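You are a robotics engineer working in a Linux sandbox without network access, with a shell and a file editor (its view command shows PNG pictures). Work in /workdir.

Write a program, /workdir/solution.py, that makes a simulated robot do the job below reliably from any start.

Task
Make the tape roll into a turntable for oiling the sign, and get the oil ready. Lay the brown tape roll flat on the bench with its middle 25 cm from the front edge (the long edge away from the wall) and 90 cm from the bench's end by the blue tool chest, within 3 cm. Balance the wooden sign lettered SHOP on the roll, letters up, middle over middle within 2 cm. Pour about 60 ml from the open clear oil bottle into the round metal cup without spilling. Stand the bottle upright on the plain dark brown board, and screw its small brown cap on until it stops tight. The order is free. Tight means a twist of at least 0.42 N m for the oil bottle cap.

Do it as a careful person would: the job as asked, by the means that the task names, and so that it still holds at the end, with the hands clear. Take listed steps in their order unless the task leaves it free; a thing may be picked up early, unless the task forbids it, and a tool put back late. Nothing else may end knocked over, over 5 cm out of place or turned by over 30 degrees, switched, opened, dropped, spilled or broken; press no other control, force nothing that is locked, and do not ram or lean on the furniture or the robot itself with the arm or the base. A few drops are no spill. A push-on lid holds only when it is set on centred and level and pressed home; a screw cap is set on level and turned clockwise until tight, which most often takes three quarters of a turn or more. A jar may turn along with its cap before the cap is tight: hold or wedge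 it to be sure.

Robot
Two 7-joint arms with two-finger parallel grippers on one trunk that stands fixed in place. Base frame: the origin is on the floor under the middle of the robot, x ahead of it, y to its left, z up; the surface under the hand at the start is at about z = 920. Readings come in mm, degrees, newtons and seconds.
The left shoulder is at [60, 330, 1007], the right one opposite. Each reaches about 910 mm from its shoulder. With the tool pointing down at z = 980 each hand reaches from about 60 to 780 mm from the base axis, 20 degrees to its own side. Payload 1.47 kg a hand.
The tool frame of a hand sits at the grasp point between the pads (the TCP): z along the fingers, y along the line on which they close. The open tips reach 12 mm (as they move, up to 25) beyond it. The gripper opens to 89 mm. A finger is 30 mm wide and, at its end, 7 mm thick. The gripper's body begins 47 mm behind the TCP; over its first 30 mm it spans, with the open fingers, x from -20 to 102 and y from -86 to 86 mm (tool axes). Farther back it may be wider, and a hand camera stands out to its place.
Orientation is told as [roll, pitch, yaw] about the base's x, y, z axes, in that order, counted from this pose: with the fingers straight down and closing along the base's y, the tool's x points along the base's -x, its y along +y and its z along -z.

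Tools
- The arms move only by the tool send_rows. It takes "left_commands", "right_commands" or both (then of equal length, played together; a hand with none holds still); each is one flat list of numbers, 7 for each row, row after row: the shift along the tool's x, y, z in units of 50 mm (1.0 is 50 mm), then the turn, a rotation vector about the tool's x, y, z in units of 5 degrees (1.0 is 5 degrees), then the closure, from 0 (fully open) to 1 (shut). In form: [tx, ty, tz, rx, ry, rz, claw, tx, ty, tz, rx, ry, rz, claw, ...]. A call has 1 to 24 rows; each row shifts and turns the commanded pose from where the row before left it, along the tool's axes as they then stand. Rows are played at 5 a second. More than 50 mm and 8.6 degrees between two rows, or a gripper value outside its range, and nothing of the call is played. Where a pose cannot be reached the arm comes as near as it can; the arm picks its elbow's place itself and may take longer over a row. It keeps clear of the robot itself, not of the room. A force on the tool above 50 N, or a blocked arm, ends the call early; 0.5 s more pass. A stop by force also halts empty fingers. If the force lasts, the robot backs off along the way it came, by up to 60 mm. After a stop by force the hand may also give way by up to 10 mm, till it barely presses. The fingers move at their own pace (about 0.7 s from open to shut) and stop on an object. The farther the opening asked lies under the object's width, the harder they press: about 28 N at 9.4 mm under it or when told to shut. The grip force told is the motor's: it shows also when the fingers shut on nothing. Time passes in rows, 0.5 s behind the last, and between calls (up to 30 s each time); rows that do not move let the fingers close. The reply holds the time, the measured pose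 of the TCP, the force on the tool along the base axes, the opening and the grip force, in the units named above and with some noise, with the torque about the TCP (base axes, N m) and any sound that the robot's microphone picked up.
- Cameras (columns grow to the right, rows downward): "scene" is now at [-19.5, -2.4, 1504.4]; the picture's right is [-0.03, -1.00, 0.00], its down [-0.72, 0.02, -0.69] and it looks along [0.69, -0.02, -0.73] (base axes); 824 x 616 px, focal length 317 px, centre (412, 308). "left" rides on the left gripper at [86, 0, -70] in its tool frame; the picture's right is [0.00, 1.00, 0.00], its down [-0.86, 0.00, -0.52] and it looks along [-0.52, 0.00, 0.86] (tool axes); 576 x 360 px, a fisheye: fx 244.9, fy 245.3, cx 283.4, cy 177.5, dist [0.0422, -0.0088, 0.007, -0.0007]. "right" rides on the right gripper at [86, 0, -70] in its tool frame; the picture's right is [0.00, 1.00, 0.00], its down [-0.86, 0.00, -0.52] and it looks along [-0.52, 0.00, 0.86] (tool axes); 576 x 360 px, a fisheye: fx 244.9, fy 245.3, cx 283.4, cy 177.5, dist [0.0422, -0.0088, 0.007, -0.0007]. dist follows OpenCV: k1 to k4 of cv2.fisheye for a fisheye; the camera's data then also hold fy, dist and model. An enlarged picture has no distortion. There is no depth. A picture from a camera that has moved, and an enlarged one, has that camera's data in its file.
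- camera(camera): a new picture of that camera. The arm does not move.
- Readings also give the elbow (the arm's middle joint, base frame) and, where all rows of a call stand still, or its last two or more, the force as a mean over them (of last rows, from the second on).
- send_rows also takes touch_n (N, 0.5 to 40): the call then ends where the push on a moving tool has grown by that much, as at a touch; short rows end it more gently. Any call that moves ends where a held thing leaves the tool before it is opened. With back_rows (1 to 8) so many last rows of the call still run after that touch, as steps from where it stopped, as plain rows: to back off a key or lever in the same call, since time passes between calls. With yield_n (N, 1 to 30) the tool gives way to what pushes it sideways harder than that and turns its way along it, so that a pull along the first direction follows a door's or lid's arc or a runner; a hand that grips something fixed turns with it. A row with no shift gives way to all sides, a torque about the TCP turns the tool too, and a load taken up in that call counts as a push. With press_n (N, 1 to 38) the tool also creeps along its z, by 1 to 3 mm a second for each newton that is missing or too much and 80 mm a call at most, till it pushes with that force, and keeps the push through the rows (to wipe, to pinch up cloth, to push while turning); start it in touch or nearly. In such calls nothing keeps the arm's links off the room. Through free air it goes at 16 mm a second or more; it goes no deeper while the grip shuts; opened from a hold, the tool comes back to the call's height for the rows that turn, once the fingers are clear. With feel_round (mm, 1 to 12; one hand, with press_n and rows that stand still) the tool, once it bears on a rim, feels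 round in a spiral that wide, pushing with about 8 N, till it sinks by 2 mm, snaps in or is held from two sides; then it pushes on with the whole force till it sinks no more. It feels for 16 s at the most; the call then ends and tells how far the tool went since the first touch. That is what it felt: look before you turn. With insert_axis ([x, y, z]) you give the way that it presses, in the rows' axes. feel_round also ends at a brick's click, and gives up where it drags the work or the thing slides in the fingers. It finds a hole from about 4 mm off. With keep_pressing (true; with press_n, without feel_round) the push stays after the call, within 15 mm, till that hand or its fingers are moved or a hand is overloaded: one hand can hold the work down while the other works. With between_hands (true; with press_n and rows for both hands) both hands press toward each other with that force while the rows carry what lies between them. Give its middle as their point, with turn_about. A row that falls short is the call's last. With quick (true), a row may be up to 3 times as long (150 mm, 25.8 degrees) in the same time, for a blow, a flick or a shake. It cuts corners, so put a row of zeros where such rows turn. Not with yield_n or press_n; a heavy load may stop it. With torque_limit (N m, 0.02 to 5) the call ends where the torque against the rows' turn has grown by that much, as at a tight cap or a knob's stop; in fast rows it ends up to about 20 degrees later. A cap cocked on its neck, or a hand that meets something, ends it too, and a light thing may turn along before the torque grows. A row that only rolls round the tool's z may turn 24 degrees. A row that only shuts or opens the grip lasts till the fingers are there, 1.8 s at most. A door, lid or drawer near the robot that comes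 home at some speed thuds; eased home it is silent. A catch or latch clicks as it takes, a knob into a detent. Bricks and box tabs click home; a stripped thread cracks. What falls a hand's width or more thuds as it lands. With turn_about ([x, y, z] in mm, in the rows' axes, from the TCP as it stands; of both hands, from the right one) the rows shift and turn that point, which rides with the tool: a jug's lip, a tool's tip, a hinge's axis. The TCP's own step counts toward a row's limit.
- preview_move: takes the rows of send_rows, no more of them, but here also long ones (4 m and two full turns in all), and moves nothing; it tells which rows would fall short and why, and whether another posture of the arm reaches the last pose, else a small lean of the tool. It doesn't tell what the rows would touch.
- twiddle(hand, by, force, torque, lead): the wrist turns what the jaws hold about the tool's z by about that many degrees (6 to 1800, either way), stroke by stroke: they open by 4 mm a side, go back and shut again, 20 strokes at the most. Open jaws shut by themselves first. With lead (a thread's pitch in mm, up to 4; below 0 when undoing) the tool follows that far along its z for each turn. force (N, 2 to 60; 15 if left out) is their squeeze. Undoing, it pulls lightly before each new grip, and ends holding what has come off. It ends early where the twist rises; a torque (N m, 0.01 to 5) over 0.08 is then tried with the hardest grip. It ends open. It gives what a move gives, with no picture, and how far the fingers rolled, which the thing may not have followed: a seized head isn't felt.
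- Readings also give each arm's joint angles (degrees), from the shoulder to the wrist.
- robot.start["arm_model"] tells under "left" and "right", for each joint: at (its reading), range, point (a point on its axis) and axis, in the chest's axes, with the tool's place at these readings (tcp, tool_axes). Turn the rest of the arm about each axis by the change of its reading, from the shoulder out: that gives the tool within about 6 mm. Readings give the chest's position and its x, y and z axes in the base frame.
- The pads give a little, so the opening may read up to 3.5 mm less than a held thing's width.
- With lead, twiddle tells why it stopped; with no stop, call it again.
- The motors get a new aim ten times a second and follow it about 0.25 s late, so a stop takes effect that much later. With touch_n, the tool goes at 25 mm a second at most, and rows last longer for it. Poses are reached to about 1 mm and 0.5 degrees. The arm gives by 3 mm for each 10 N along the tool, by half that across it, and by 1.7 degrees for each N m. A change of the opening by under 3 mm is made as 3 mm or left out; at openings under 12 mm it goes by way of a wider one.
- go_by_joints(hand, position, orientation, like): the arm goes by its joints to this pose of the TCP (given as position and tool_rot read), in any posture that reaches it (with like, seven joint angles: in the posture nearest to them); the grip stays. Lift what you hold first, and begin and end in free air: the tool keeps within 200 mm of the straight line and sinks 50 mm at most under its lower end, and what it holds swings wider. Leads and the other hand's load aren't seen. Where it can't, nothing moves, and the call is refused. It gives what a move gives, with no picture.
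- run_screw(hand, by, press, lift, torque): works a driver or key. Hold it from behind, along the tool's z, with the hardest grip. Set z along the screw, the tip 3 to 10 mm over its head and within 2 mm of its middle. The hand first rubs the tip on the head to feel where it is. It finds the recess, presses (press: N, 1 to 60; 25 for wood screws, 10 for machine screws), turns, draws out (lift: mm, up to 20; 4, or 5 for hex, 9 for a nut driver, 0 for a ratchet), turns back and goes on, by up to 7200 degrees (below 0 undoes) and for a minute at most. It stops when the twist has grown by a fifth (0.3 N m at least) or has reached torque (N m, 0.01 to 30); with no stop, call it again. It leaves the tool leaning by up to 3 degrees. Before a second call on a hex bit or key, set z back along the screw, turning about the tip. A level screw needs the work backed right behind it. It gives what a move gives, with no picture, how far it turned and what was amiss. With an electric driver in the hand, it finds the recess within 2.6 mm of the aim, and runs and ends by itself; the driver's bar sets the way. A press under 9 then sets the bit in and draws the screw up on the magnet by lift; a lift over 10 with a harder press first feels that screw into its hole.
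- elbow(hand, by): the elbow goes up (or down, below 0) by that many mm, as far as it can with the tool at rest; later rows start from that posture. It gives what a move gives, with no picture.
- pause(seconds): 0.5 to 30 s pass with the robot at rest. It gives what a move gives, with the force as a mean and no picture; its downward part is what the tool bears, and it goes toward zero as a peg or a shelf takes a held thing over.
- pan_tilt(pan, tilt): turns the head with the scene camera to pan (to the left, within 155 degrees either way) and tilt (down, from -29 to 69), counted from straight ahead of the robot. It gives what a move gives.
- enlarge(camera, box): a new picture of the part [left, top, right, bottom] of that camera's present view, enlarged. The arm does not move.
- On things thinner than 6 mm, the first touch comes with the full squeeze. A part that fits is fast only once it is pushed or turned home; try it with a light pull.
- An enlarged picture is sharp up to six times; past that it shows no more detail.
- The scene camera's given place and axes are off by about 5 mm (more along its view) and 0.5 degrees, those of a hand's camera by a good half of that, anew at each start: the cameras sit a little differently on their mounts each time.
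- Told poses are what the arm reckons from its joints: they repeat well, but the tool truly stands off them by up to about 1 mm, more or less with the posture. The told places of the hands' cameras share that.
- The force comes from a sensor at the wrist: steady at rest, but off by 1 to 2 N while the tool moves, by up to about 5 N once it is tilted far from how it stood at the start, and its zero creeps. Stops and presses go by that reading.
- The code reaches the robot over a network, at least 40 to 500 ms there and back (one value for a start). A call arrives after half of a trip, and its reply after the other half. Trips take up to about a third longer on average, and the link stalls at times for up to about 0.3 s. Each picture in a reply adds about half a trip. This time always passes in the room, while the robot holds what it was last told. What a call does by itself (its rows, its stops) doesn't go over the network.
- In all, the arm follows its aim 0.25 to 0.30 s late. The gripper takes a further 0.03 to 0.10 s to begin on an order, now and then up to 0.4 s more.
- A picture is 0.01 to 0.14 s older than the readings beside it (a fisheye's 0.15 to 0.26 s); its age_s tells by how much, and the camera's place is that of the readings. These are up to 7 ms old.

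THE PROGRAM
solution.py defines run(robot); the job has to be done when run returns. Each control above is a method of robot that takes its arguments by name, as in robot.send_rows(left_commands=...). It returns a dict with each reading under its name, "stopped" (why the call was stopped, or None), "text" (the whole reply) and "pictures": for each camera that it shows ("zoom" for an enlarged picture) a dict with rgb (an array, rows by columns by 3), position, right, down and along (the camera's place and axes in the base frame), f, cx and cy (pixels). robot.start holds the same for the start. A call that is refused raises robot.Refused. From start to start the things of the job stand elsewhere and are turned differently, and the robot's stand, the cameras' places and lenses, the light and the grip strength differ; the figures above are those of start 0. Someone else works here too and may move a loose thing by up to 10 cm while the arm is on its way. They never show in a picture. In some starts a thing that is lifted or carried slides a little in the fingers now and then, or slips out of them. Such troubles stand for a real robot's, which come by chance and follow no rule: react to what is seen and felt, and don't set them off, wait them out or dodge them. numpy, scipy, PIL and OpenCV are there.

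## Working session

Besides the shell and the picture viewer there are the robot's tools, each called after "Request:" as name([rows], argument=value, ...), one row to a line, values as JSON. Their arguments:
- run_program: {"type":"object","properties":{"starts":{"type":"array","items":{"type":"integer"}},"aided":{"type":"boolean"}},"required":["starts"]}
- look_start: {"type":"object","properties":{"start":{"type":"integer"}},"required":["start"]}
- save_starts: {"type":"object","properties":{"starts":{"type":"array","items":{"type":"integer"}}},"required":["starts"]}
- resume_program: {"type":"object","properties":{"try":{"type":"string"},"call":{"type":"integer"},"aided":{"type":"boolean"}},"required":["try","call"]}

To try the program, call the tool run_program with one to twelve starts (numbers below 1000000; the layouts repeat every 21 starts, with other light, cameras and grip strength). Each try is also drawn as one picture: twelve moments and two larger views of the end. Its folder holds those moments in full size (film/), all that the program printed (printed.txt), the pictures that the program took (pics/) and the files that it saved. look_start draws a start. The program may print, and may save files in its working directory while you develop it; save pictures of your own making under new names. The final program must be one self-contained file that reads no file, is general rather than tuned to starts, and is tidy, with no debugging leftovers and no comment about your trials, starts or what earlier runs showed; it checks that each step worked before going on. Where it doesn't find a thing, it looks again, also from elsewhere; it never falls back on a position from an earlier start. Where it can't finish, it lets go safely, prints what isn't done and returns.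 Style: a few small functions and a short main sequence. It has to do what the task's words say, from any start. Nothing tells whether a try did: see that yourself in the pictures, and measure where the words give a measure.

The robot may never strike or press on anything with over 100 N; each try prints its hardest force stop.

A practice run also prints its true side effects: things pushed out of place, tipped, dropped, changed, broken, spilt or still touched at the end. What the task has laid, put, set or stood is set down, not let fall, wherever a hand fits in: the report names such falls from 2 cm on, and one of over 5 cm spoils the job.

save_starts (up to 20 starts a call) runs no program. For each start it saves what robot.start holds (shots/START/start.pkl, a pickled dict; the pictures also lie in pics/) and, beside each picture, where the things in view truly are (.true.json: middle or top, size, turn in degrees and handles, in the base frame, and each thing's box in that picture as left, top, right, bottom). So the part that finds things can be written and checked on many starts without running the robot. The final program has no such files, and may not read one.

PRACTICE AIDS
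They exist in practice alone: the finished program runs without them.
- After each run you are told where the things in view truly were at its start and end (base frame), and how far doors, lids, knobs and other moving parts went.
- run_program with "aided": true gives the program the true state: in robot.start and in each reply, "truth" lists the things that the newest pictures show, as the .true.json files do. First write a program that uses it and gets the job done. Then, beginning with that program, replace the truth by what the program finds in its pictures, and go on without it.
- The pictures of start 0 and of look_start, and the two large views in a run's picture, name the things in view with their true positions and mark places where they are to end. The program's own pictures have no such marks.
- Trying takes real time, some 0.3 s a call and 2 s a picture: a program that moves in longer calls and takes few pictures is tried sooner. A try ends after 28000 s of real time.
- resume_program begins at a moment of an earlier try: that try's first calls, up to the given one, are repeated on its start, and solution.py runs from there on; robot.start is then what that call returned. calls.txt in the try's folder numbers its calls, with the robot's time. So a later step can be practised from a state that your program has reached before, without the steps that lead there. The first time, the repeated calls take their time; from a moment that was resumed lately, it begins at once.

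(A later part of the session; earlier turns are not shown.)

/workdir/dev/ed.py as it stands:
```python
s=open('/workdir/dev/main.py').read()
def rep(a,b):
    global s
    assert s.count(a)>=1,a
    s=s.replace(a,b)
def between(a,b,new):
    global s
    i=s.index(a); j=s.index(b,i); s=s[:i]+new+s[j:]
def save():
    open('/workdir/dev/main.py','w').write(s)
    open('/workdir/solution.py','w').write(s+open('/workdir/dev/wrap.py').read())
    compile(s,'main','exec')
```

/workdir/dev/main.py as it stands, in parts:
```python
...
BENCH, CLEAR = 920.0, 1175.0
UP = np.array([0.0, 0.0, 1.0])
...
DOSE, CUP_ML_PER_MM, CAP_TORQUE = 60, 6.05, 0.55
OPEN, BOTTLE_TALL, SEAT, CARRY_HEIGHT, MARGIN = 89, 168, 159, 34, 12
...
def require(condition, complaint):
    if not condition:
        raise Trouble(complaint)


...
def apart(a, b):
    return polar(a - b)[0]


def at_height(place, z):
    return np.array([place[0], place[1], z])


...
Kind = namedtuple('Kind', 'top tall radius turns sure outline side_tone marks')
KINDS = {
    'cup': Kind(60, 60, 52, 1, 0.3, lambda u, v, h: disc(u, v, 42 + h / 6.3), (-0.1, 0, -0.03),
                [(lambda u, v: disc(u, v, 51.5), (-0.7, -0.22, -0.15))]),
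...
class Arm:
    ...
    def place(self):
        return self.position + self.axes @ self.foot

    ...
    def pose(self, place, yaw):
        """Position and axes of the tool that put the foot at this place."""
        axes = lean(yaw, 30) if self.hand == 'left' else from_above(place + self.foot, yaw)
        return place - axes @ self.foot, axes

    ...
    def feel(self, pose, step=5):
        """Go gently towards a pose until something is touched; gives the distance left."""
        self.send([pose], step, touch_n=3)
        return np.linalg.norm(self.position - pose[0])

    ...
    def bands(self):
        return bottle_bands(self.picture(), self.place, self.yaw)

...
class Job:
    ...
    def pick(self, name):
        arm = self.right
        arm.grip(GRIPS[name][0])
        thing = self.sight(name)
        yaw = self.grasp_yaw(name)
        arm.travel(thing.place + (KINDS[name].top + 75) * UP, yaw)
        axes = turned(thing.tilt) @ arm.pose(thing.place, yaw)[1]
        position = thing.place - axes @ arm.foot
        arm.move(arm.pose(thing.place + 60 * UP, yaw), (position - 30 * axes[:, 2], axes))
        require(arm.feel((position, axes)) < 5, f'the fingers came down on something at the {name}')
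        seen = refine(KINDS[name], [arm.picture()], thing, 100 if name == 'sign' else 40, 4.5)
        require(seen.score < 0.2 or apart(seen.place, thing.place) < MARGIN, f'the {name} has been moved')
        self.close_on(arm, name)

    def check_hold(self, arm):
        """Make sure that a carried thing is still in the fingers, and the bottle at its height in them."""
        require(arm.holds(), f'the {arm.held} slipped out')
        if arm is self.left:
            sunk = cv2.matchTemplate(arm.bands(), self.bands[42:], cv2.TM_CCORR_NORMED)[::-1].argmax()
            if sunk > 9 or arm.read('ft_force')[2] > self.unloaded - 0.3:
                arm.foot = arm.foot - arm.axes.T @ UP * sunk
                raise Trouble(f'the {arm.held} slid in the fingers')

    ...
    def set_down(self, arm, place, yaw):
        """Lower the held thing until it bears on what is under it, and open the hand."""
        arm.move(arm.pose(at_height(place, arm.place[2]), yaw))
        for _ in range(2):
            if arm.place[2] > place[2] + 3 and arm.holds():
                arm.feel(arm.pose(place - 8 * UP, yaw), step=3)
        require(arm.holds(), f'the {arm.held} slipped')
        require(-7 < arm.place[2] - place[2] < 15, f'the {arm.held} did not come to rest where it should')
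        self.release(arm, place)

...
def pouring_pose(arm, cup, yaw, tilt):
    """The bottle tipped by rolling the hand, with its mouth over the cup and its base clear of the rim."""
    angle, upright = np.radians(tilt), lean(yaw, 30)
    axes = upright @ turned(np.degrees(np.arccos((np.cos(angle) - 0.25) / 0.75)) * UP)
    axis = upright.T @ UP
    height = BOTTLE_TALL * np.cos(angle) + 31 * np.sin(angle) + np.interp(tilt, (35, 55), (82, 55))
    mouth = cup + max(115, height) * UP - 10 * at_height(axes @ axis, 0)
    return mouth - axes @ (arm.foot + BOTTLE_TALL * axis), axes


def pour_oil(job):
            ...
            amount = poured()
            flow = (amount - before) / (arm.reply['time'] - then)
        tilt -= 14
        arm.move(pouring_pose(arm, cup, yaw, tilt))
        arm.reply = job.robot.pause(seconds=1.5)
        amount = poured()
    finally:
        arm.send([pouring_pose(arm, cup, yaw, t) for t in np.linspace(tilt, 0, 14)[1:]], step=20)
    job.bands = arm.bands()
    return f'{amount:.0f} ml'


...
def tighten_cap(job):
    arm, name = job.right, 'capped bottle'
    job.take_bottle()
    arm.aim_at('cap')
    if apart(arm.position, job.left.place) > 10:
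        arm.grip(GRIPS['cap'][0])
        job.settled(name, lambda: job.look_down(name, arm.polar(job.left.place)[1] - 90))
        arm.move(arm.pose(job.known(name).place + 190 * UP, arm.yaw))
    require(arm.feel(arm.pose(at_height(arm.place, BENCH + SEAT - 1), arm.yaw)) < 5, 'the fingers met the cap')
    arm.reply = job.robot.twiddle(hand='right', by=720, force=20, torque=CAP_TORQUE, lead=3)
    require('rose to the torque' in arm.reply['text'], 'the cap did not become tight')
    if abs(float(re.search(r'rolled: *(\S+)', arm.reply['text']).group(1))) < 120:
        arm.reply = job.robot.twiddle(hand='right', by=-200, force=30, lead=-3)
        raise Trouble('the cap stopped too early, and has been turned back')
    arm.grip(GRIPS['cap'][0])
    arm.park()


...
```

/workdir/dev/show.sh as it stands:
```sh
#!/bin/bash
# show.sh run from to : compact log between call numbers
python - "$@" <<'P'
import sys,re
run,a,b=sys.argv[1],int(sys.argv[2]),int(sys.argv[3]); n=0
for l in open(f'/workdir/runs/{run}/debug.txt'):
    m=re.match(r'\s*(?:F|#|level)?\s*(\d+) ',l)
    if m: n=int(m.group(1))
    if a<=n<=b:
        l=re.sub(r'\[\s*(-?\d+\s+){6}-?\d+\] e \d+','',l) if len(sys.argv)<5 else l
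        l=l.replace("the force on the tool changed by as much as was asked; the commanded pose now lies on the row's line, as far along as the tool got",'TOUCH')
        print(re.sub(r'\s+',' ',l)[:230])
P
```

Request:
run_program(starts=[4,6,7,8,9,10,13,15,16,17,18], aided=true)

```text
start 4: the program ran to its end; ended at 460 s after 244 calls; force stops 0; side effects: none; picture: runs/013_start4/film.png
truly, at the start (base frame, mm): tape roll middle [363.0, -207.0, 937.0], turned -95.0 degrees; bench wing top top [720.0, 130.0, 920.0], turned -90.0 degrees; engraved shop sign middle [579.0, -316.0, 929.0], turned -90.0 degrees; finishing oil bottle middle [301.0, 66.0, 1004.0], turned -18.0 degrees; oil cup middle [430.0, 237.0, 950.0], turned -132.0 degrees; walnut blank middle [593.0, -8.0, 929.0], turned -175.0 degrees; oil bottle cap middle [350.0, -60.0, 928.0], turned -90.0 degrees
truly, at the end (base frame, mm): tape roll middle [488.0, -137.0, 937.0], turned -95.0 degrees; bench wing top top [720.0, 130.0, 920.0], turned -90.0 degrees; engraved shop sign middle [486.0, -136.0, 964.0], turned -50.0 degrees; finishing oil bottle middle [592.0, -12.0, 1022.0], turned 41.0 degrees; oil cup middle [430.0, 237.0, 950.0], turned -132.0 degrees; walnut blank middle [593.0, -8.0, 929.0], turned -175.0 degrees; rubber stamp middle [550.0, 475.0, 959.0], turned -78.0 degrees; job card middle [560.0, 620.0, 920.0], turned -97.0 degrees; sponge middle [575.0, 365.0, 936.0]; bench brush middle [685.0, 390.0, 959.0], turned -88.0 degrees; sanding block middle [585.0, 255.0, 935.0], turned -18.0 degrees; ink pad middle [735.0, 615.0, 928.0], turned -90.0 degrees
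measure_bench done 
find_things done 
pour_oil done 61 ml
put_cap_on done 
tighten_cap done 
stand_on_board done 
lay_tape done 
balance_sign: the right arm was stopped: stopped in row 6 (right hand): the held thing left the tool; the commanded pose is now the measured one
balance_sign done 
The job is done.

start 6: the program ran to its end; ended at 363 s after 240 calls; force stops 0; side effects: none; picture: runs/013_start6/film.png
truly, at the start (base frame, mm): tape roll middle [489.0, -270.0, 937.0], turned 6.0 degrees; bench wing top top [770.0, 130.0, 920.0], turned -90.0 degrees; engraved shop sign middle [714.0, -183.0, 929.0], turned -90.0 degrees; finishing oil bottle middle [437.0, 31.0, 1004.0], turned -77.0 degrees; oil cup middle [476.0, 374.0, 950.0], turned -110.0 degrees; walnut blank middle [612.0, 70.0, 929.0], turned 141.0 degrees; oil bottle cap middle [400.0, -60.0, 928.0], turned -90.0 degrees
truly, at the end (base frame, mm): tape roll middle [533.0, -138.0, 937.0], turned 6.0 degrees; bench wing top top [770.0, 130.0, 920.0], turned -90.0 degrees; engraved shop sign middle [536.0, -136.0, 964.0], turned -90.0 degrees; finishing oil bottle middle [618.0, 71.0, 1022.0], turned -43.0 degrees; oil cup middle [476.0, 374.0, 950.0], turned -110.0 degrees; walnut blank middle [612.0, 70.0, 929.0], turned 141.0 degrees; rubber stamp middle [600.0, 475.0, 959.0], turned -78.0 degrees; job card middle [610.0, 620.0, 920.0], turned -97.0 degrees; sponge middle [625.0, 365.0, 936.0]; bench brush middle [735.0, 390.0, 959.0], turned -88.0 degrees
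measure_bench done 
find_things done 
pour_oil done 60 ml
put_cap_on done 
tighten_cap done 
stand_on_board done 
lay_tape done 
balance_sign done 
The job is done.

start 7: the program ran to its end; ended at 322 s after 235 calls; force stops 0; side effects: none; picture: runs/013_start7/film.png
truly, at the start (base frame, mm): tape roll middle [482.0, -234.0, 937.0], turned 96.0 degrees; bench wing top top [720.0, 180.0, 920.0], turned -90.0 degrees; engraved shop sign middle [663.0, -159.0, 929.0], turned -90.0 degrees; finishing oil bottle middle [425.0, 121.0, 1004.0], turned 164.0 degrees; oil cup middle [376.0, 400.0, 950.0], turned 37.0 degrees; walnut blank middle [575.0, 92.0, 929.0], turned -177.0 degrees; oil bottle cap middle [350.0, -10.0, 928.0], turned -90.0 degrees
truly, at the end (base frame, mm): tape roll middle [482.0, -92.0, 937.0], turned 96.0 degrees; bench wing top top [720.0, 180.0, 920.0], turned -90.0 degrees; engraved shop sign middle [483.0, -96.0, 964.0], turned -90.0 degrees; finishing oil bottle middle [577.0, 86.0, 1022.0], turned -168.0 degrees; oil cup middle [376.0, 400.0, 950.0], turned 37.0 degrees; walnut blank middle [575.0, 92.0, 929.0], turned -177.0 degrees; rubber stamp middle [550.0, 525.0, 959.0], turned -78.0 degrees; sponge middle [575.0, 415.0, 936.0]; job card middle [560.0, 670.0, 920.0], turned -97.0 degrees; bench brush middle [685.0, 440.0, 959.0], turned -88.0 degrees; sanding block middle [585.0, 305.0, 935.0], turned -18.0 degrees; ink pad middle [735.0, 665.0, 928.0], turned -90.0 degrees
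measure_bench done 
find_things done 
pour_oil done 60 ml
put_cap_on done 
tighten_cap done 
stand_on_board done 
lay_tape done 
balance_sign done 
The job is done.

start 8: the program ran to its end; ended at 422 s after 242 calls; force stops 0; side effects: none; picture: runs/013_start8/film.png
truly, at the start (base frame, mm): tape roll middle [320.0, -171.0, 937.0], turned 179.0 degrees; bench wing top top [770.0, 130.0, 920.0], turned -90.0 degrees; engraved shop sign middle [532.0, -314.0, 929.0], turned -90.0 degrees; finishing oil bottle middle [658.0, -54.0, 1004.0], turned 65.0 degrees; oil cup middle [486.0, 392.0, 950.0], turned 30.0 degrees; walnut blank middle [460.0, 158.0, 929.0], turned 129.0 degrees; oil bottle cap middle [400.0, -60.0, 928.0], turned -90.0 degrees; sanding block middle [635.0, 255.0, 935.0], turned -18.0 degrees
truly, at the end (base frame, mm): tape roll middle [532.0, -140.0, 937.0], turned 180.0 degrees; bench wing top top [770.0, 130.0, 920.0], turned -90.0 degrees; engraved shop sign middle [530.0, -138.0, 964.0], turned -90.0 degrees; finishing oil bottle middle [459.0, 155.0, 1022.0], turned 40.0 degrees; oil cup middle [486.0, 392.0, 950.0], turned 30.0 degrees; walnut blank middle [460.0, 158.0, 929.0], turned 129.0 degrees; rubber stamp middle [600.0, 475.0, 959.0], turned -78.0 degrees; job card middle [610.0, 620.0, 920.0], turned -97.0 degrees; oil bottle cap middle [459.0, 155.0, 1102.0], turned -21.0 degrees; sponge middle [625.0, 365.0, 936.0]; bench brush middle [735.0, 390.0, 959.0], turned -88.0 degrees
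measure_bench done 
find_things done 
pour_oil done 64 ml
put_cap_on done 
tighten_cap done 
stand_on_board done 
lay_tape done 
balance_sign done 
The job is done.

start 9: the program ran to its end; ended at 369 s after 241 calls; force stops 0; side effects: none; picture: runs/013_start9/film.png
truly, at the start (base frame, mm): tape roll middle [401.0, -223.0, 937.0], turned -179.0 degrees; bench wing top top [820.0, 130.0, 920.0], turned -90.0 degrees; engraved shop sign middle [734.0, -154.0, 929.0], turned -90.0 degrees; finishing oil bottle middle [550.0, 252.0, 1004.0], turned 145.0 degrees; oil cup middle [409.0, 332.0, 950.0], turned -8.0 degrees; walnut blank middle [721.0, 70.0, 929.0], turned 13.0 degrees; oil bottle cap middle [450.0, -60.0, 928.0], turned -90.0 degrees
truly, at the end (base frame, mm): tape roll middle [583.0, -136.0, 937.0], turned -178.0 degrees; bench wing top top [820.0, 130.0, 920.0], turned -90.0 degrees; engraved shop sign middle [583.0, -134.0, 964.0], turned -90.0 degrees; finishing oil bottle middle [723.0, 68.0, 1022.0], turned 152.0 degrees; oil cup middle [409.0, 332.0, 950.0], turned -8.0 degrees; walnut blank middle [721.0, 70.0, 929.0], turned 13.0 degrees; rubber stamp middle [650.0, 475.0, 959.0], turned -78.0 degrees; job card middle [660.0, 620.0, 920.0], turned -97.0 degrees; sponge middle [675.0, 365.0, 936.0]
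measure_bench done 
find_things done 
pour_oil done 66 ml
put_cap_on done 
tighten_cap done 
stand_on_board done 
lay_tape done 
balance_sign done 
The job is done.

start 10: the program ran to its end; ended at 390 s after 266 calls; force stops 0; side effects: none; picture: runs/013_start10/film.png
truly, at the start (base frame, mm): tape roll middle [403.0, -346.0, 937.0], turned 87.0 degrees; bench wing top top [770.0, 80.0, 920.0], turned -90.0 degrees; engraved shop sign middle [696.0, -497.0, 929.0], turned -90.0 degrees; finishing oil bottle middle [401.0, -19.0, 1004.0], turned 40.0 degrees; oil cup middle [467.0, 250.0, 950.0], turned -115.0 degrees; walnut blank middle [649.0, 12.0, 929.0], turned 138.0 degrees; oil bottle cap middle [400.0, -110.0, 928.0], turned -90.0 degrees
truly, at the end (base frame, mm): tape roll middle [535.0, -189.0, 937.0], turned 87.0 degrees; bench wing top top [770.0, 80.0, 920.0], turned -90.0 degrees; engraved shop sign middle [532.0, -187.0, 964.0], turned -90.0 degrees; finishing oil bottle middle [647.0, 7.0, 1022.0], turned 79.0 degrees; oil cup middle [467.0, 250.0, 950.0], turned -115.0 degrees; walnut blank middle [649.0, 12.0, 929.0], turned 138.0 degrees; rubber stamp middle [600.0, 425.0, 959.0], turned -78.0 degrees; job card middle [610.0, 570.0, 920.0], turned -97.0 degrees; sponge middle [625.0, 315.0, 936.0]
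measure_bench done 
find_things done 
pour_oil done 59 ml
put_cap_on done 
tighten_cap done 
stand_on_board done 
lay_tape done 
balance_sign: the right arm was stopped: stopped in row 6 (right hand): the held thing left the tool; the commanded pose is now the measured one
balance_sign done 
The job is done.

start 13: the program ran to its end; ended at 419 s after 258 calls; force stops 0; side effects: none; picture: runs/013_start13/film.png
truly, at the start (base frame, mm): tape roll middle [506.0, -307.0, 937.0], turned 95.0 degrees; bench wing top top [820.0, 130.0, 920.0], turned -90.0 degrees; engraved shop sign middle [692.0, -372.0, 929.0], turned -90.0 degrees; finishing oil bottle middle [573.0, -19.0, 1004.0], turned -164.0 degrees; oil cup middle [480.0, 390.0, 950.0], turned -129.0 degrees; walnut blank middle [753.0, -25.0, 929.0], turned 88.0 degrees; oil bottle cap middle [450.0, -60.0, 928.0], turned -90.0 degrees
truly, at the end (base frame, mm): tape roll middle [585.0, -143.0, 937.0], turned 94.0 degrees; bench wing top top [820.0, 130.0, 920.0], turned -90.0 degrees; engraved shop sign middle [586.0, -142.0, 964.0], turned -90.0 degrees; finishing oil bottle middle [755.0, -25.0, 1022.0], turned -146.0 degrees; oil cup middle [480.0, 390.0, 950.0], turned -129.0 degrees; walnut blank middle [753.0, -25.0, 929.0], turned 88.0 degrees; rubber stamp middle [650.0, 475.0, 959.0], turned -78.0 degrees; job card middle [660.0, 620.0, 920.0], turned -97.0 degrees; sponge middle [675.0, 365.0, 936.0]
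measure_bench done 
find_things done 
pour_oil done 60 ml
put_cap_on done 
tighten_cap done 
stand_on_board done 
lay_tape done 
balance_sign done 
The job is done.

start 15: the program ran to its end; ended at 597 s after 345 calls; force stops 0; side effects: none; picture: runs/013_start15/film.png
truly, at the start (base frame, mm): tape roll middle [457.0, -306.0, 937.0], turned 176.0 degrees; bench wing top top [770.0, 80.0, 920.0], turned -90.0 degrees; engraved shop sign middle [673.0, -298.0, 929.0], turned -90.0 degrees; finishing oil bottle middle [490.0, 27.0, 1004.0], turned -153.0 degrees; oil cup middle [492.0, 358.0, 950.0], turned -66.0 degrees; walnut blank middle [677.0, 84.0, 929.0], turned 1.0 degrees; oil bottle cap middle [400.0, -110.0, 928.0], turned -90.0 degrees; sanding block middle [635.0, 205.0, 935.0], turned -18.0 degrees; sponge middle [625.0, 315.0, 936.0]
truly, at the end (base frame, mm): tape roll middle [535.0, -192.0, 937.0], turned 172.0 degrees; bench wing top top [770.0, 80.0, 920.0], turned -90.0 degrees; engraved shop sign middle [536.0, -189.0, 964.0], turned -90.0 degrees; finishing oil bottle middle [681.0, 81.0, 1022.0], turned -125.0 degrees; oil cup middle [492.0, 357.0, 950.0], turned -64.0 degrees; walnut blank middle [677.0, 84.0, 929.0], turned 1.0 degrees; rubber stamp middle [600.0, 425.0, 959.0], turned -78.0 degrees; job card middle [610.0, 570.0, 920.0], turned -97.0 degrees; sponge middle [625.0, 315.0, 936.0]
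measure_bench done 
find_things done 
pour_oil done 61 ml
put_cap_on: the bottle slid in the fingers
put_cap_on done 
tighten_cap done 
stand_on_board done 
lay_tape: the right arm was stopped: stopped in row 6 (right hand): the held thing left the tool; the commanded pose is now the measured one
lay_tape: the tape has been moved
lay_tape: the tape has been moved
lay_tape: the tape has been moved
lay_tape done 
balance_sign done 
The job is done.

start 16: the program ran to its end; ended at 512 s after 246 calls; force stops 0; side effects: none; picture: runs/013_start16/film.png
truly, at the start (base frame, mm): tape roll middle [370.0, -124.0, 937.0], turned -93.0 degrees; bench wing top top [720.0, 180.0, 920.0], turned -90.0 degrees; engraved shop sign middle [637.0, -71.0, 929.0], turned -90.0 degrees; finishing oil bottle middle [527.0, 44.0, 1004.0], turned -167.0 degrees; oil cup middle [324.0, 76.0, 950.0], turned 94.0 degrees; walnut blank middle [597.0, 164.0, 929.0], turned -171.0 degrees; oil bottle cap middle [350.0, -10.0, 928.0], turned -90.0 degrees
truly, at the end (base frame, mm): tape roll middle [482.0, -90.0, 937.0], turned -93.0 degrees; bench wing top top [720.0, 180.0, 920.0], turned -90.0 degrees; engraved shop sign middle [482.0, -90.0, 964.0], turned -90.0 degrees; finishing oil bottle middle [598.0, 163.0, 1022.0], turned 167.0 degrees; oil cup middle [324.0, 76.0, 950.0], turned 94.0 degrees; walnut blank middle [597.0, 164.0, 929.0], turned -171.0 degrees; rubber stamp middle [550.0, 525.0, 959.0], turned -78.0 degrees; sponge middle [575.0, 415.0, 936.0]; job card middle [560.0, 670.0, 920.0], turned -97.0 degrees; bench brush middle [685.0, 440.0, 959.0], turned -88.0 degrees; sanding block middle [585.0, 305.0, 935.0], turned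 -18.0 degrees; oil bottle cap middle [598.0, 163.0, 1102.0], turned -136.0 degrees; ink pad middle [735.0, 665.0, 928.0], turned -90.0 degrees
measure_bench done 
find_things done 
pour_oil done 60 ml
put_cap_on done 
tighten_cap done 
stand_on_board: the capped bottle slid in the fingers
stand_on_board done 
lay_tape done 
balance_sign done 
The job is done.

start 17: the program ran to its end; ended at 498 s after 304 calls; force stops 0; side effects: none; picture: runs/013_start17/film.png
truly, at the start (base frame, mm): tape roll middle [451.0, -207.0, 937.0], turned -88.0 degrees; bench wing top top [770.0, 130.0, 920.0], turned -90.0 degrees; engraved shop sign middle [624.0, -183.0, 929.0], turned -90.0 degrees; finishing oil bottle middle [528.0, -7.0, 1004.0], turned -102.0 degrees; oil cup middle [428.0, 327.0, 950.0], turned 144.0 degrees; walnut blank middle [576.0, 125.0, 929.0], turned -174.0 degrees; oil bottle cap middle [400.0, -60.0, 928.0], turned -90.0 degrees; sanding block middle [635.0, 255.0, 935.0], turned -18.0 degrees
truly, at the end (base frame, mm): tape roll middle [533.0, -143.0, 937.0], turned -128.0 degrees; bench wing top top [770.0, 130.0, 920.0], turned -90.0 degrees; engraved shop sign middle [537.0, -143.0, 964.0], turned -90.0 degrees; finishing oil bottle middle [580.0, 123.0, 1022.0], turned -79.0 degrees; oil cup middle [428.0, 327.0, 950.0], turned 144.0 degrees; walnut blank middle [576.0, 125.0, 929.0], turned -174.0 degrees; rubber stamp middle [600.0, 475.0, 959.0], turned -78.0 degrees; job card middle [610.0, 620.0, 920.0], turned -97.0 degrees; sponge middle [625.0, 365.0, 936.0]; bench brush middle [735.0, 390.0, 959.0], turned -88.0 degrees; oil bottle cap middle [580.0, 123.0, 1102.0], turned -112.0 degrees
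measure_bench done 
find_things done 
pour_oil done 61 ml
put_cap_on: the bottle slid in the fingers
put_cap_on done 
tighten_cap: the fingers met the cap
tighten_cap done 
stand_on_board done 
lay_tape done 
balance_sign done 
The job is done.

start 18: the program ran to its end; ended at 373 s after 258 calls; force stops 0; side effects: none; picture: runs/013_start18/film.png
truly, at the start (base frame, mm): tape roll middle [375.0, -434.0, 937.0], turned -179.0 degrees; bench wing top top [770.0, 80.0, 920.0], turned -90.0 degrees; engraved shop sign middle [564.0, -390.0, 929.0], turned -90.0 degrees; finishing oil bottle middle [383.0, 116.0, 1004.0], turned 7.0 degrees; oil cup middle [419.0, 342.0, 950.0], turned 101.0 degrees; walnut blank middle [617.0, -21.0, 929.0], turned -138.0 degrees; oil bottle cap middle [400.0, -110.0, 928.0], turned -90.0 degrees; sanding block middle [635.0, 205.0, 935.0], turned -18.0 degrees; sponge middle [625.0, 315.0, 936.0]
truly, at the end (base frame, mm): tape roll middle [536.0, -192.0, 937.0], turned -176.0 degrees; bench wing top top [770.0, 80.0, 920.0], turned -90.0 degrees; engraved shop sign middle [533.0, -184.0, 964.0], turned -70.0 degrees; finishing oil bottle middle [613.0, -19.0, 1022.0], turned 43.0 degrees; oil cup middle [419.0, 342.0, 950.0], turned 101.0 degrees; walnut blank middle [617.0, -21.0, 929.0], turned -138.0 degrees; rubber stamp middle [600.0, 425.0, 959.0], turned -78.0 degrees; job card middle [610.0, 570.0, 920.0], turned -97.0 degrees; sponge middle [625.0, 315.0, 936.0]
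measure_bench done 
find_things done 
pour_oil done 59 ml
put_cap_on done 
tighten_cap done 
stand_on_board done 
lay_tape: the right arm was stopped: stopped in row 6 (right hand): the held thing left the tool; the commanded pose is now the measured one
lay_tape done 
balance_sign done 
The job is done.
```

```bash
cd /workdir && grep "^#" runs/013_start15/debug.txt | cut -c1-60 | tr '\n' ';'; echo; n=$(grep "slid in" runs/013_start15/debug.txt | awk '{print $2}'); dev/show.sh 013_start15 $((n-7)) $((n+6)) | grep -v "head"; echo; n=$(grep "has been moved" runs/013_start15/debug.txt | head -1 | awk '{print $2}'); dev/show.sh 013_start15 $((n-22)) $((n)) | grep -v -E "(cup|board|sign|bottle) head| l "
```

```text
# 8 measure_bench done ;# 21 find_things done ;# 117 pour_oil done 61 ml;# 123 put_cap_on: the bottle slid in the fingers;# 198 put_cap_on done ;# 203 tighten_cap done ;# 228 stand_on_board done ;# 243 lay_tape: the right arm was stopped: stopped in row 6 ;# 260 lay_tape: the tape has been moved;# 276 lay_tape: the tape has been moved;# 292 lay_tape: the tape has been moved;# 317 lay_tape done ;# 341 balance_sign done ;# 345 The job is done.;
 116 send l 137.7 [495.2 368.4 1080.0] [-0.5 -60.0 -71.8] [-0.3 0.6 0.5] 59.2 
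 F 117 sunk 14 0.25 at0 0.17 far 0.25 true 12 df -0.7 
# 117 pour_oil done 61 ml 
 T finishing oil bottle [496.0, 361.0, 1064.0] -118.0 8 
 120 send l 143.5 [494.3 368.5 1070.5] [-0.3 -60.0 -72.1] [-0.1 0.8 0.3] 59.2 
 F 121 sunk 0 0.79 at0 0.79 far -0.02 true 13 df -0.9 
 T finishing oil bottle [489.0, 313.0, 1066.0] -123.0 8 
 122 send l 145.6 [487.2 320.1 1071.7] [0.6 -59.8 -78.5] [0.1 1.6 4.4] 59.2 
 F 123 sunk 0 0.58 at0 0.58 far 0.02 true 12 df 3.2 
# 123 put_cap_on: the bottle slid in the fingers 
 124 send r 146.6 [300.1 -559.8 1230.5] [0.0 -0.2 -130.1] [0.6 0.1 -0.2] 88.8 
 T finishing oil bottle [446.0, 292.0, 1063.0] -123.0 8 
 T oil cup [489.0, 353.0, 950.0] -66.0 0 
 126 send l 149.9 [444.3 299.4 1069.4] [-0.9 -60.2 -77.2] [-0.2 0.4 0.0] 59.2 
 T finishing oil bottle [446.0, 292.0, 1006.0] -123.0 8 
 T oil cup [492.0, 357.0, 950.0] -64.0 0 
 127 send l 153.3 [444.4 299.3 1012.6] [0.3 -59.9 -78.3] [-0.6 0.3 1.6] 59.2 ["stopped in row 14 (left hand): TOUCH"] 
 T finishing oil bottle [449.0, 281.0, 1004.0] -123.0 0 
 128 send l 154.3 [444.4 299.3 1012.6] [0.3 -59.9 -78.3] [-0.4 0.4 1.5] 88.8 
 129 send l 157.0 [425.5 388.9 1227.4] [0.1 -60.2 -78.1] [-0.2 0.4 1.6] 88.8 

 F 238 refine [-7.4 -9.3 0. ] 0.29 
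 239 send r 377.0 [458.3 -305.4 948.8] [0.1 0.6 -129.9] [0.5 -0.2 2.6] 69.5 
 T tape roll [456.0, -306.0, 970.0] 176.0 1 
 240 send r 378.3 [457.6 -305.7 980.9] [-0.3 -0.4 -129.9] [-0.3 0.1 -1.0] 69.5 
 T tape roll [484.0, -267.0, 972.0] 176.0 1 
 241 send r 380.2 [485.3 -267.0 982.9] [0.1 0.0 -129.9] [-0.2 -0.1 -0.5] 69.5 
 T tape roll [509.0, -230.0, 971.0] 176.0 1 
 242 send r 381.8 [510.4 -229.6 981.8] [0.1 0.0 -130.0] [0.2 -0.1 -0.6] 69.5 
 T tape roll [524.0, -209.0, 937.0] 171.0 0 
 243 send r 383.6 [536.5 -191.9 982.6] [0.0 -0.1 -130.0] [0.2 -0.3 0.0] 0.0 ['stopped in row 6 (right hand): the held thing left the tool; the commanded pose is now the measured one'] 
# 243 lay_tape: the right arm was stopped: stopped in row 6 (right hand): the held thing left the tool; the commanded pose is now the measured one 
 245 send r 387.5 [537.0 -191.6 1174.4] [-0.1 -0.1 -130.0] [0.0 0.1 -0.5] 0.0 
 246 send r 389.0 [536.9 -191.6 1174.9] [0.0 0.0 -130.0] [0.2 0.0 -0.2] 88.8 
 247 go_b r 391.8 [300.9 -560.1 1229.5] [-0.2 0.0 -130.0] [0.4 0.1 0.1] 88.8 
 F 250 tape head [ 526.1 -207.4 920. ] -4.5 0.43 err [2.1 1.6] 0.4s 
 F 252 tape head [ 526. -207.4 920. ] -4.5 0.43 err [2. 1.6] 0.4s 
 253 send r 415.8 [300.0 -560.1 1229.6] [-0.2 0.0 -130.0] [0.2 0.2 -0.2] 88.8 
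 254 go_b r 418.6 [525.6 -208.1 1175.1] [0.1 -0.1 -130.0] [0.0 0.3 -0.1] 88.8 
 255 send r 421.2 [526.0 -206.7 1029.9] [0.1 -0.1 -129.9] [0.1 0.3 0.0] 88.8 
 F 256 tape hand [ 525.6 -207.2 920. ] -4.5 0.43 err [1.6 1.8] 0.2s 
 257 send r 422.8 [526.1 -208.5 1029.7] [-0.3 0.3 -129.9] [0.0 -0.2 -0.1] 88.8 
 258 send r 424.1 [525.9 -208.0 978.3] [0.0 -0.2 -129.9] [0.0 0.0 -0.2] 88.8 
 259 send r 426.1 [524.9 -208.6 947.7] [0.1 -0.1 -130.4] [0.2 0.5 0.3] 88.8 
 F 260 refine [-8. -9.7 0. ] 0.31 
# 260 lay_tape: the tape has been moved 
```

```bash
cd /workdir && n=$(grep "fingers met" runs/013_start17/debug.txt | awk '{print $2}'); dev/show.sh 013_start17 $((n-4)) $((n)); for r in 9 8 18; do grep level runs/013_start$r/debug.txt | awk 'NR==1{a=$3}{printf "%.0f ", ($3-a)*6.05}'; echo; done; grep -h sunk runs/013*/debug.txt | awk '{d=$4-$11; if (d>5||d<-5||$5<0.25||$13>-0.9) print}' | head -20
```

```text
 196 send r 274.1 [450.9 18.3 1128.1] [0.2 0.2 -48.2] [0.1 -0.1 0.3] 33.7 
 T oil bottle cap [451.0, 18.0, 1096.0] 142.0 0 
 197 send r 276.7 [451.1 18.3 1114.4] [0.2 0.3 -48.2] [0.1 -0.2 0.7] 33.7 ["stopped in row 10 (right hand): TOUCH"] 
 T finishing oil bottle [452.0, 19.0, 1004.0] -91.0 0 
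 T oil bottle cap [451.0, 20.0, 1087.0] 141.0 0 
 198 send r 294.6 [451.8 19.7 1104.9] [0.2 0.4 -48.9] [-2.1 -0.5 7.8] 33.7 ['the right tool went since the first touch: [0.8, 1.7, 0.1]'] 
 T finishing oil bottle [450.0, 18.0, 1004.0] -91.0 1 
 199 send r 296.7 [451.2 19.4 1105.0] [-0.3 0.3 -48.9] [0.0 -0.3 0.4] 54.4 
# 199 put_cap_on done 
 200 send r 297.5 [452.3 18.1 1099.1] [0.1 -0.1 -48.9] [0.2 -0.3 0.3] 54.4 
# 200 tighten_cap: the fingers met the cap 
0 0 -0 0 0 0 0 0 0 -0 0 0 0 0 0 2 13 24 31 33 39 42 49 50 51 42 61 66 
0 0 -0 0 0 -0 -0 0 0 -0 0 -0 0 -0 0 -0 0 1 11 23 30 36 44 54 55 59 64 
0 0 0 0 0 0 0 0 0 -0 0 0 0 0 -0 -0 6 13 22 26 26 36 43 49 52 56 59 
  F 135 sunk 0 0.46 at0 0.46 far 0.09 true 0 df -0.2
  F 128 sunk 0 0.64 at0 0.64 far -0.03 true 0 df -0.8
  F 140 sunk 0 0.61 at0 0.61 far 0.01 true 0 df 0.1
  F 117 sunk 14 0.25 at0 0.17 far 0.25 true 12 df -0.7
  F 121 sunk 0 0.79 at0 0.79 far -0.02 true 13 df -0.9
  F 123 sunk 0 0.58 at0 0.58 far 0.02 true 12 df 3.2
  F 151 sunk 0 0.17 at0 0.17 far 0.04 true 1 df 0.6
  F 214 sunk 0 0.53 at0 0.53 far -0.03 true 0 df -0.7
  F 216 sunk 3 0.49 at0 0.49 far 0.03 true 3 df -0.3
  F 218 sunk 3 0.47 at0 0.47 far 0.04 true 4 df -0.4
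  F 116 sunk 0 0.60 at0 0.60 far 0.01 true 0 df -0.4
  F 159 sunk 0 0.71 at0 0.71 far -0.01 true 0 df -0.2
  F 179 sunk 0 0.76 at0 0.76 far -0.01 true 0 df 0.9
  F 111 sunk 0 0.36 at0 0.36 far 0.10 true 1 df -0.4
  F 115 sunk 0 0.83 at0 0.83 far 0.01 true 0 df -0.2
  F 136 sunk 0 0.54 at0 0.54 far 0.00 true 0 df 0.8
  F 162 sunk 0 0.60 at0 0.60 far 0.04 true 0 df -0.2
  F 222 sunk 0 0.88 at0 0.88 far 0.06 true 0 df 0.4
  F 128 sunk 0 0.26 at0 0.26 far 0.03 true 0 df 0.1
  F 105 sunk 0 0.72 at0 0.72 far 0.04 true 5 df -0.7
```

```bash
cd /workdir/dev && python - <<'E'
from ed import *
rep("    job.bands = arm.bands()\n    return f'{amount:.0f} ml'","    require(amount > DOSE - 8, 'too little oil is in the cup')\n    return f'{amount:.0f} ml'")
rep("'cup': Kind(60, 60,","'cup': Kind(60, 68,")
rep("np.interp(tilt, (35, 55), (82, 55))","np.interp(tilt, (35, 55), (90, 58))")
rep("self.unloaded - 0.3","self.unloaded + 0.7")
rep("apart(seen.place, thing.place) < MARGIN, f'the {name} has been moved'","apart(seen.place, thing.place) < 18, f'the {name} has been moved'")
rep("""    require(arm.feel(arm.pose(at_height(arm.place, BENCH + SEAT - 1), arm.yaw)) < 5, 'the fingers met the cap')
""","""    arm.feel(arm.pose(at_height(arm.place, BENCH + SEAT), arm.yaw))
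    require(arm.place[2] < BENCH + SEAT + 4, 'the fingers came down on the cap')
""")
rep("arm.feel(arm.pose(place - 8 * UP, yaw), step=3)","arm.feel(arm.pose(place - 14 * UP, yaw), step=3)")
rep("require(-7 < arm.place[2] - place[2] < 15,","require(-10 < arm.place[2] - place[2] < 15,")
save()
E
cd ..; cp dev/main.py solution.py
```

```text
(no output)
```

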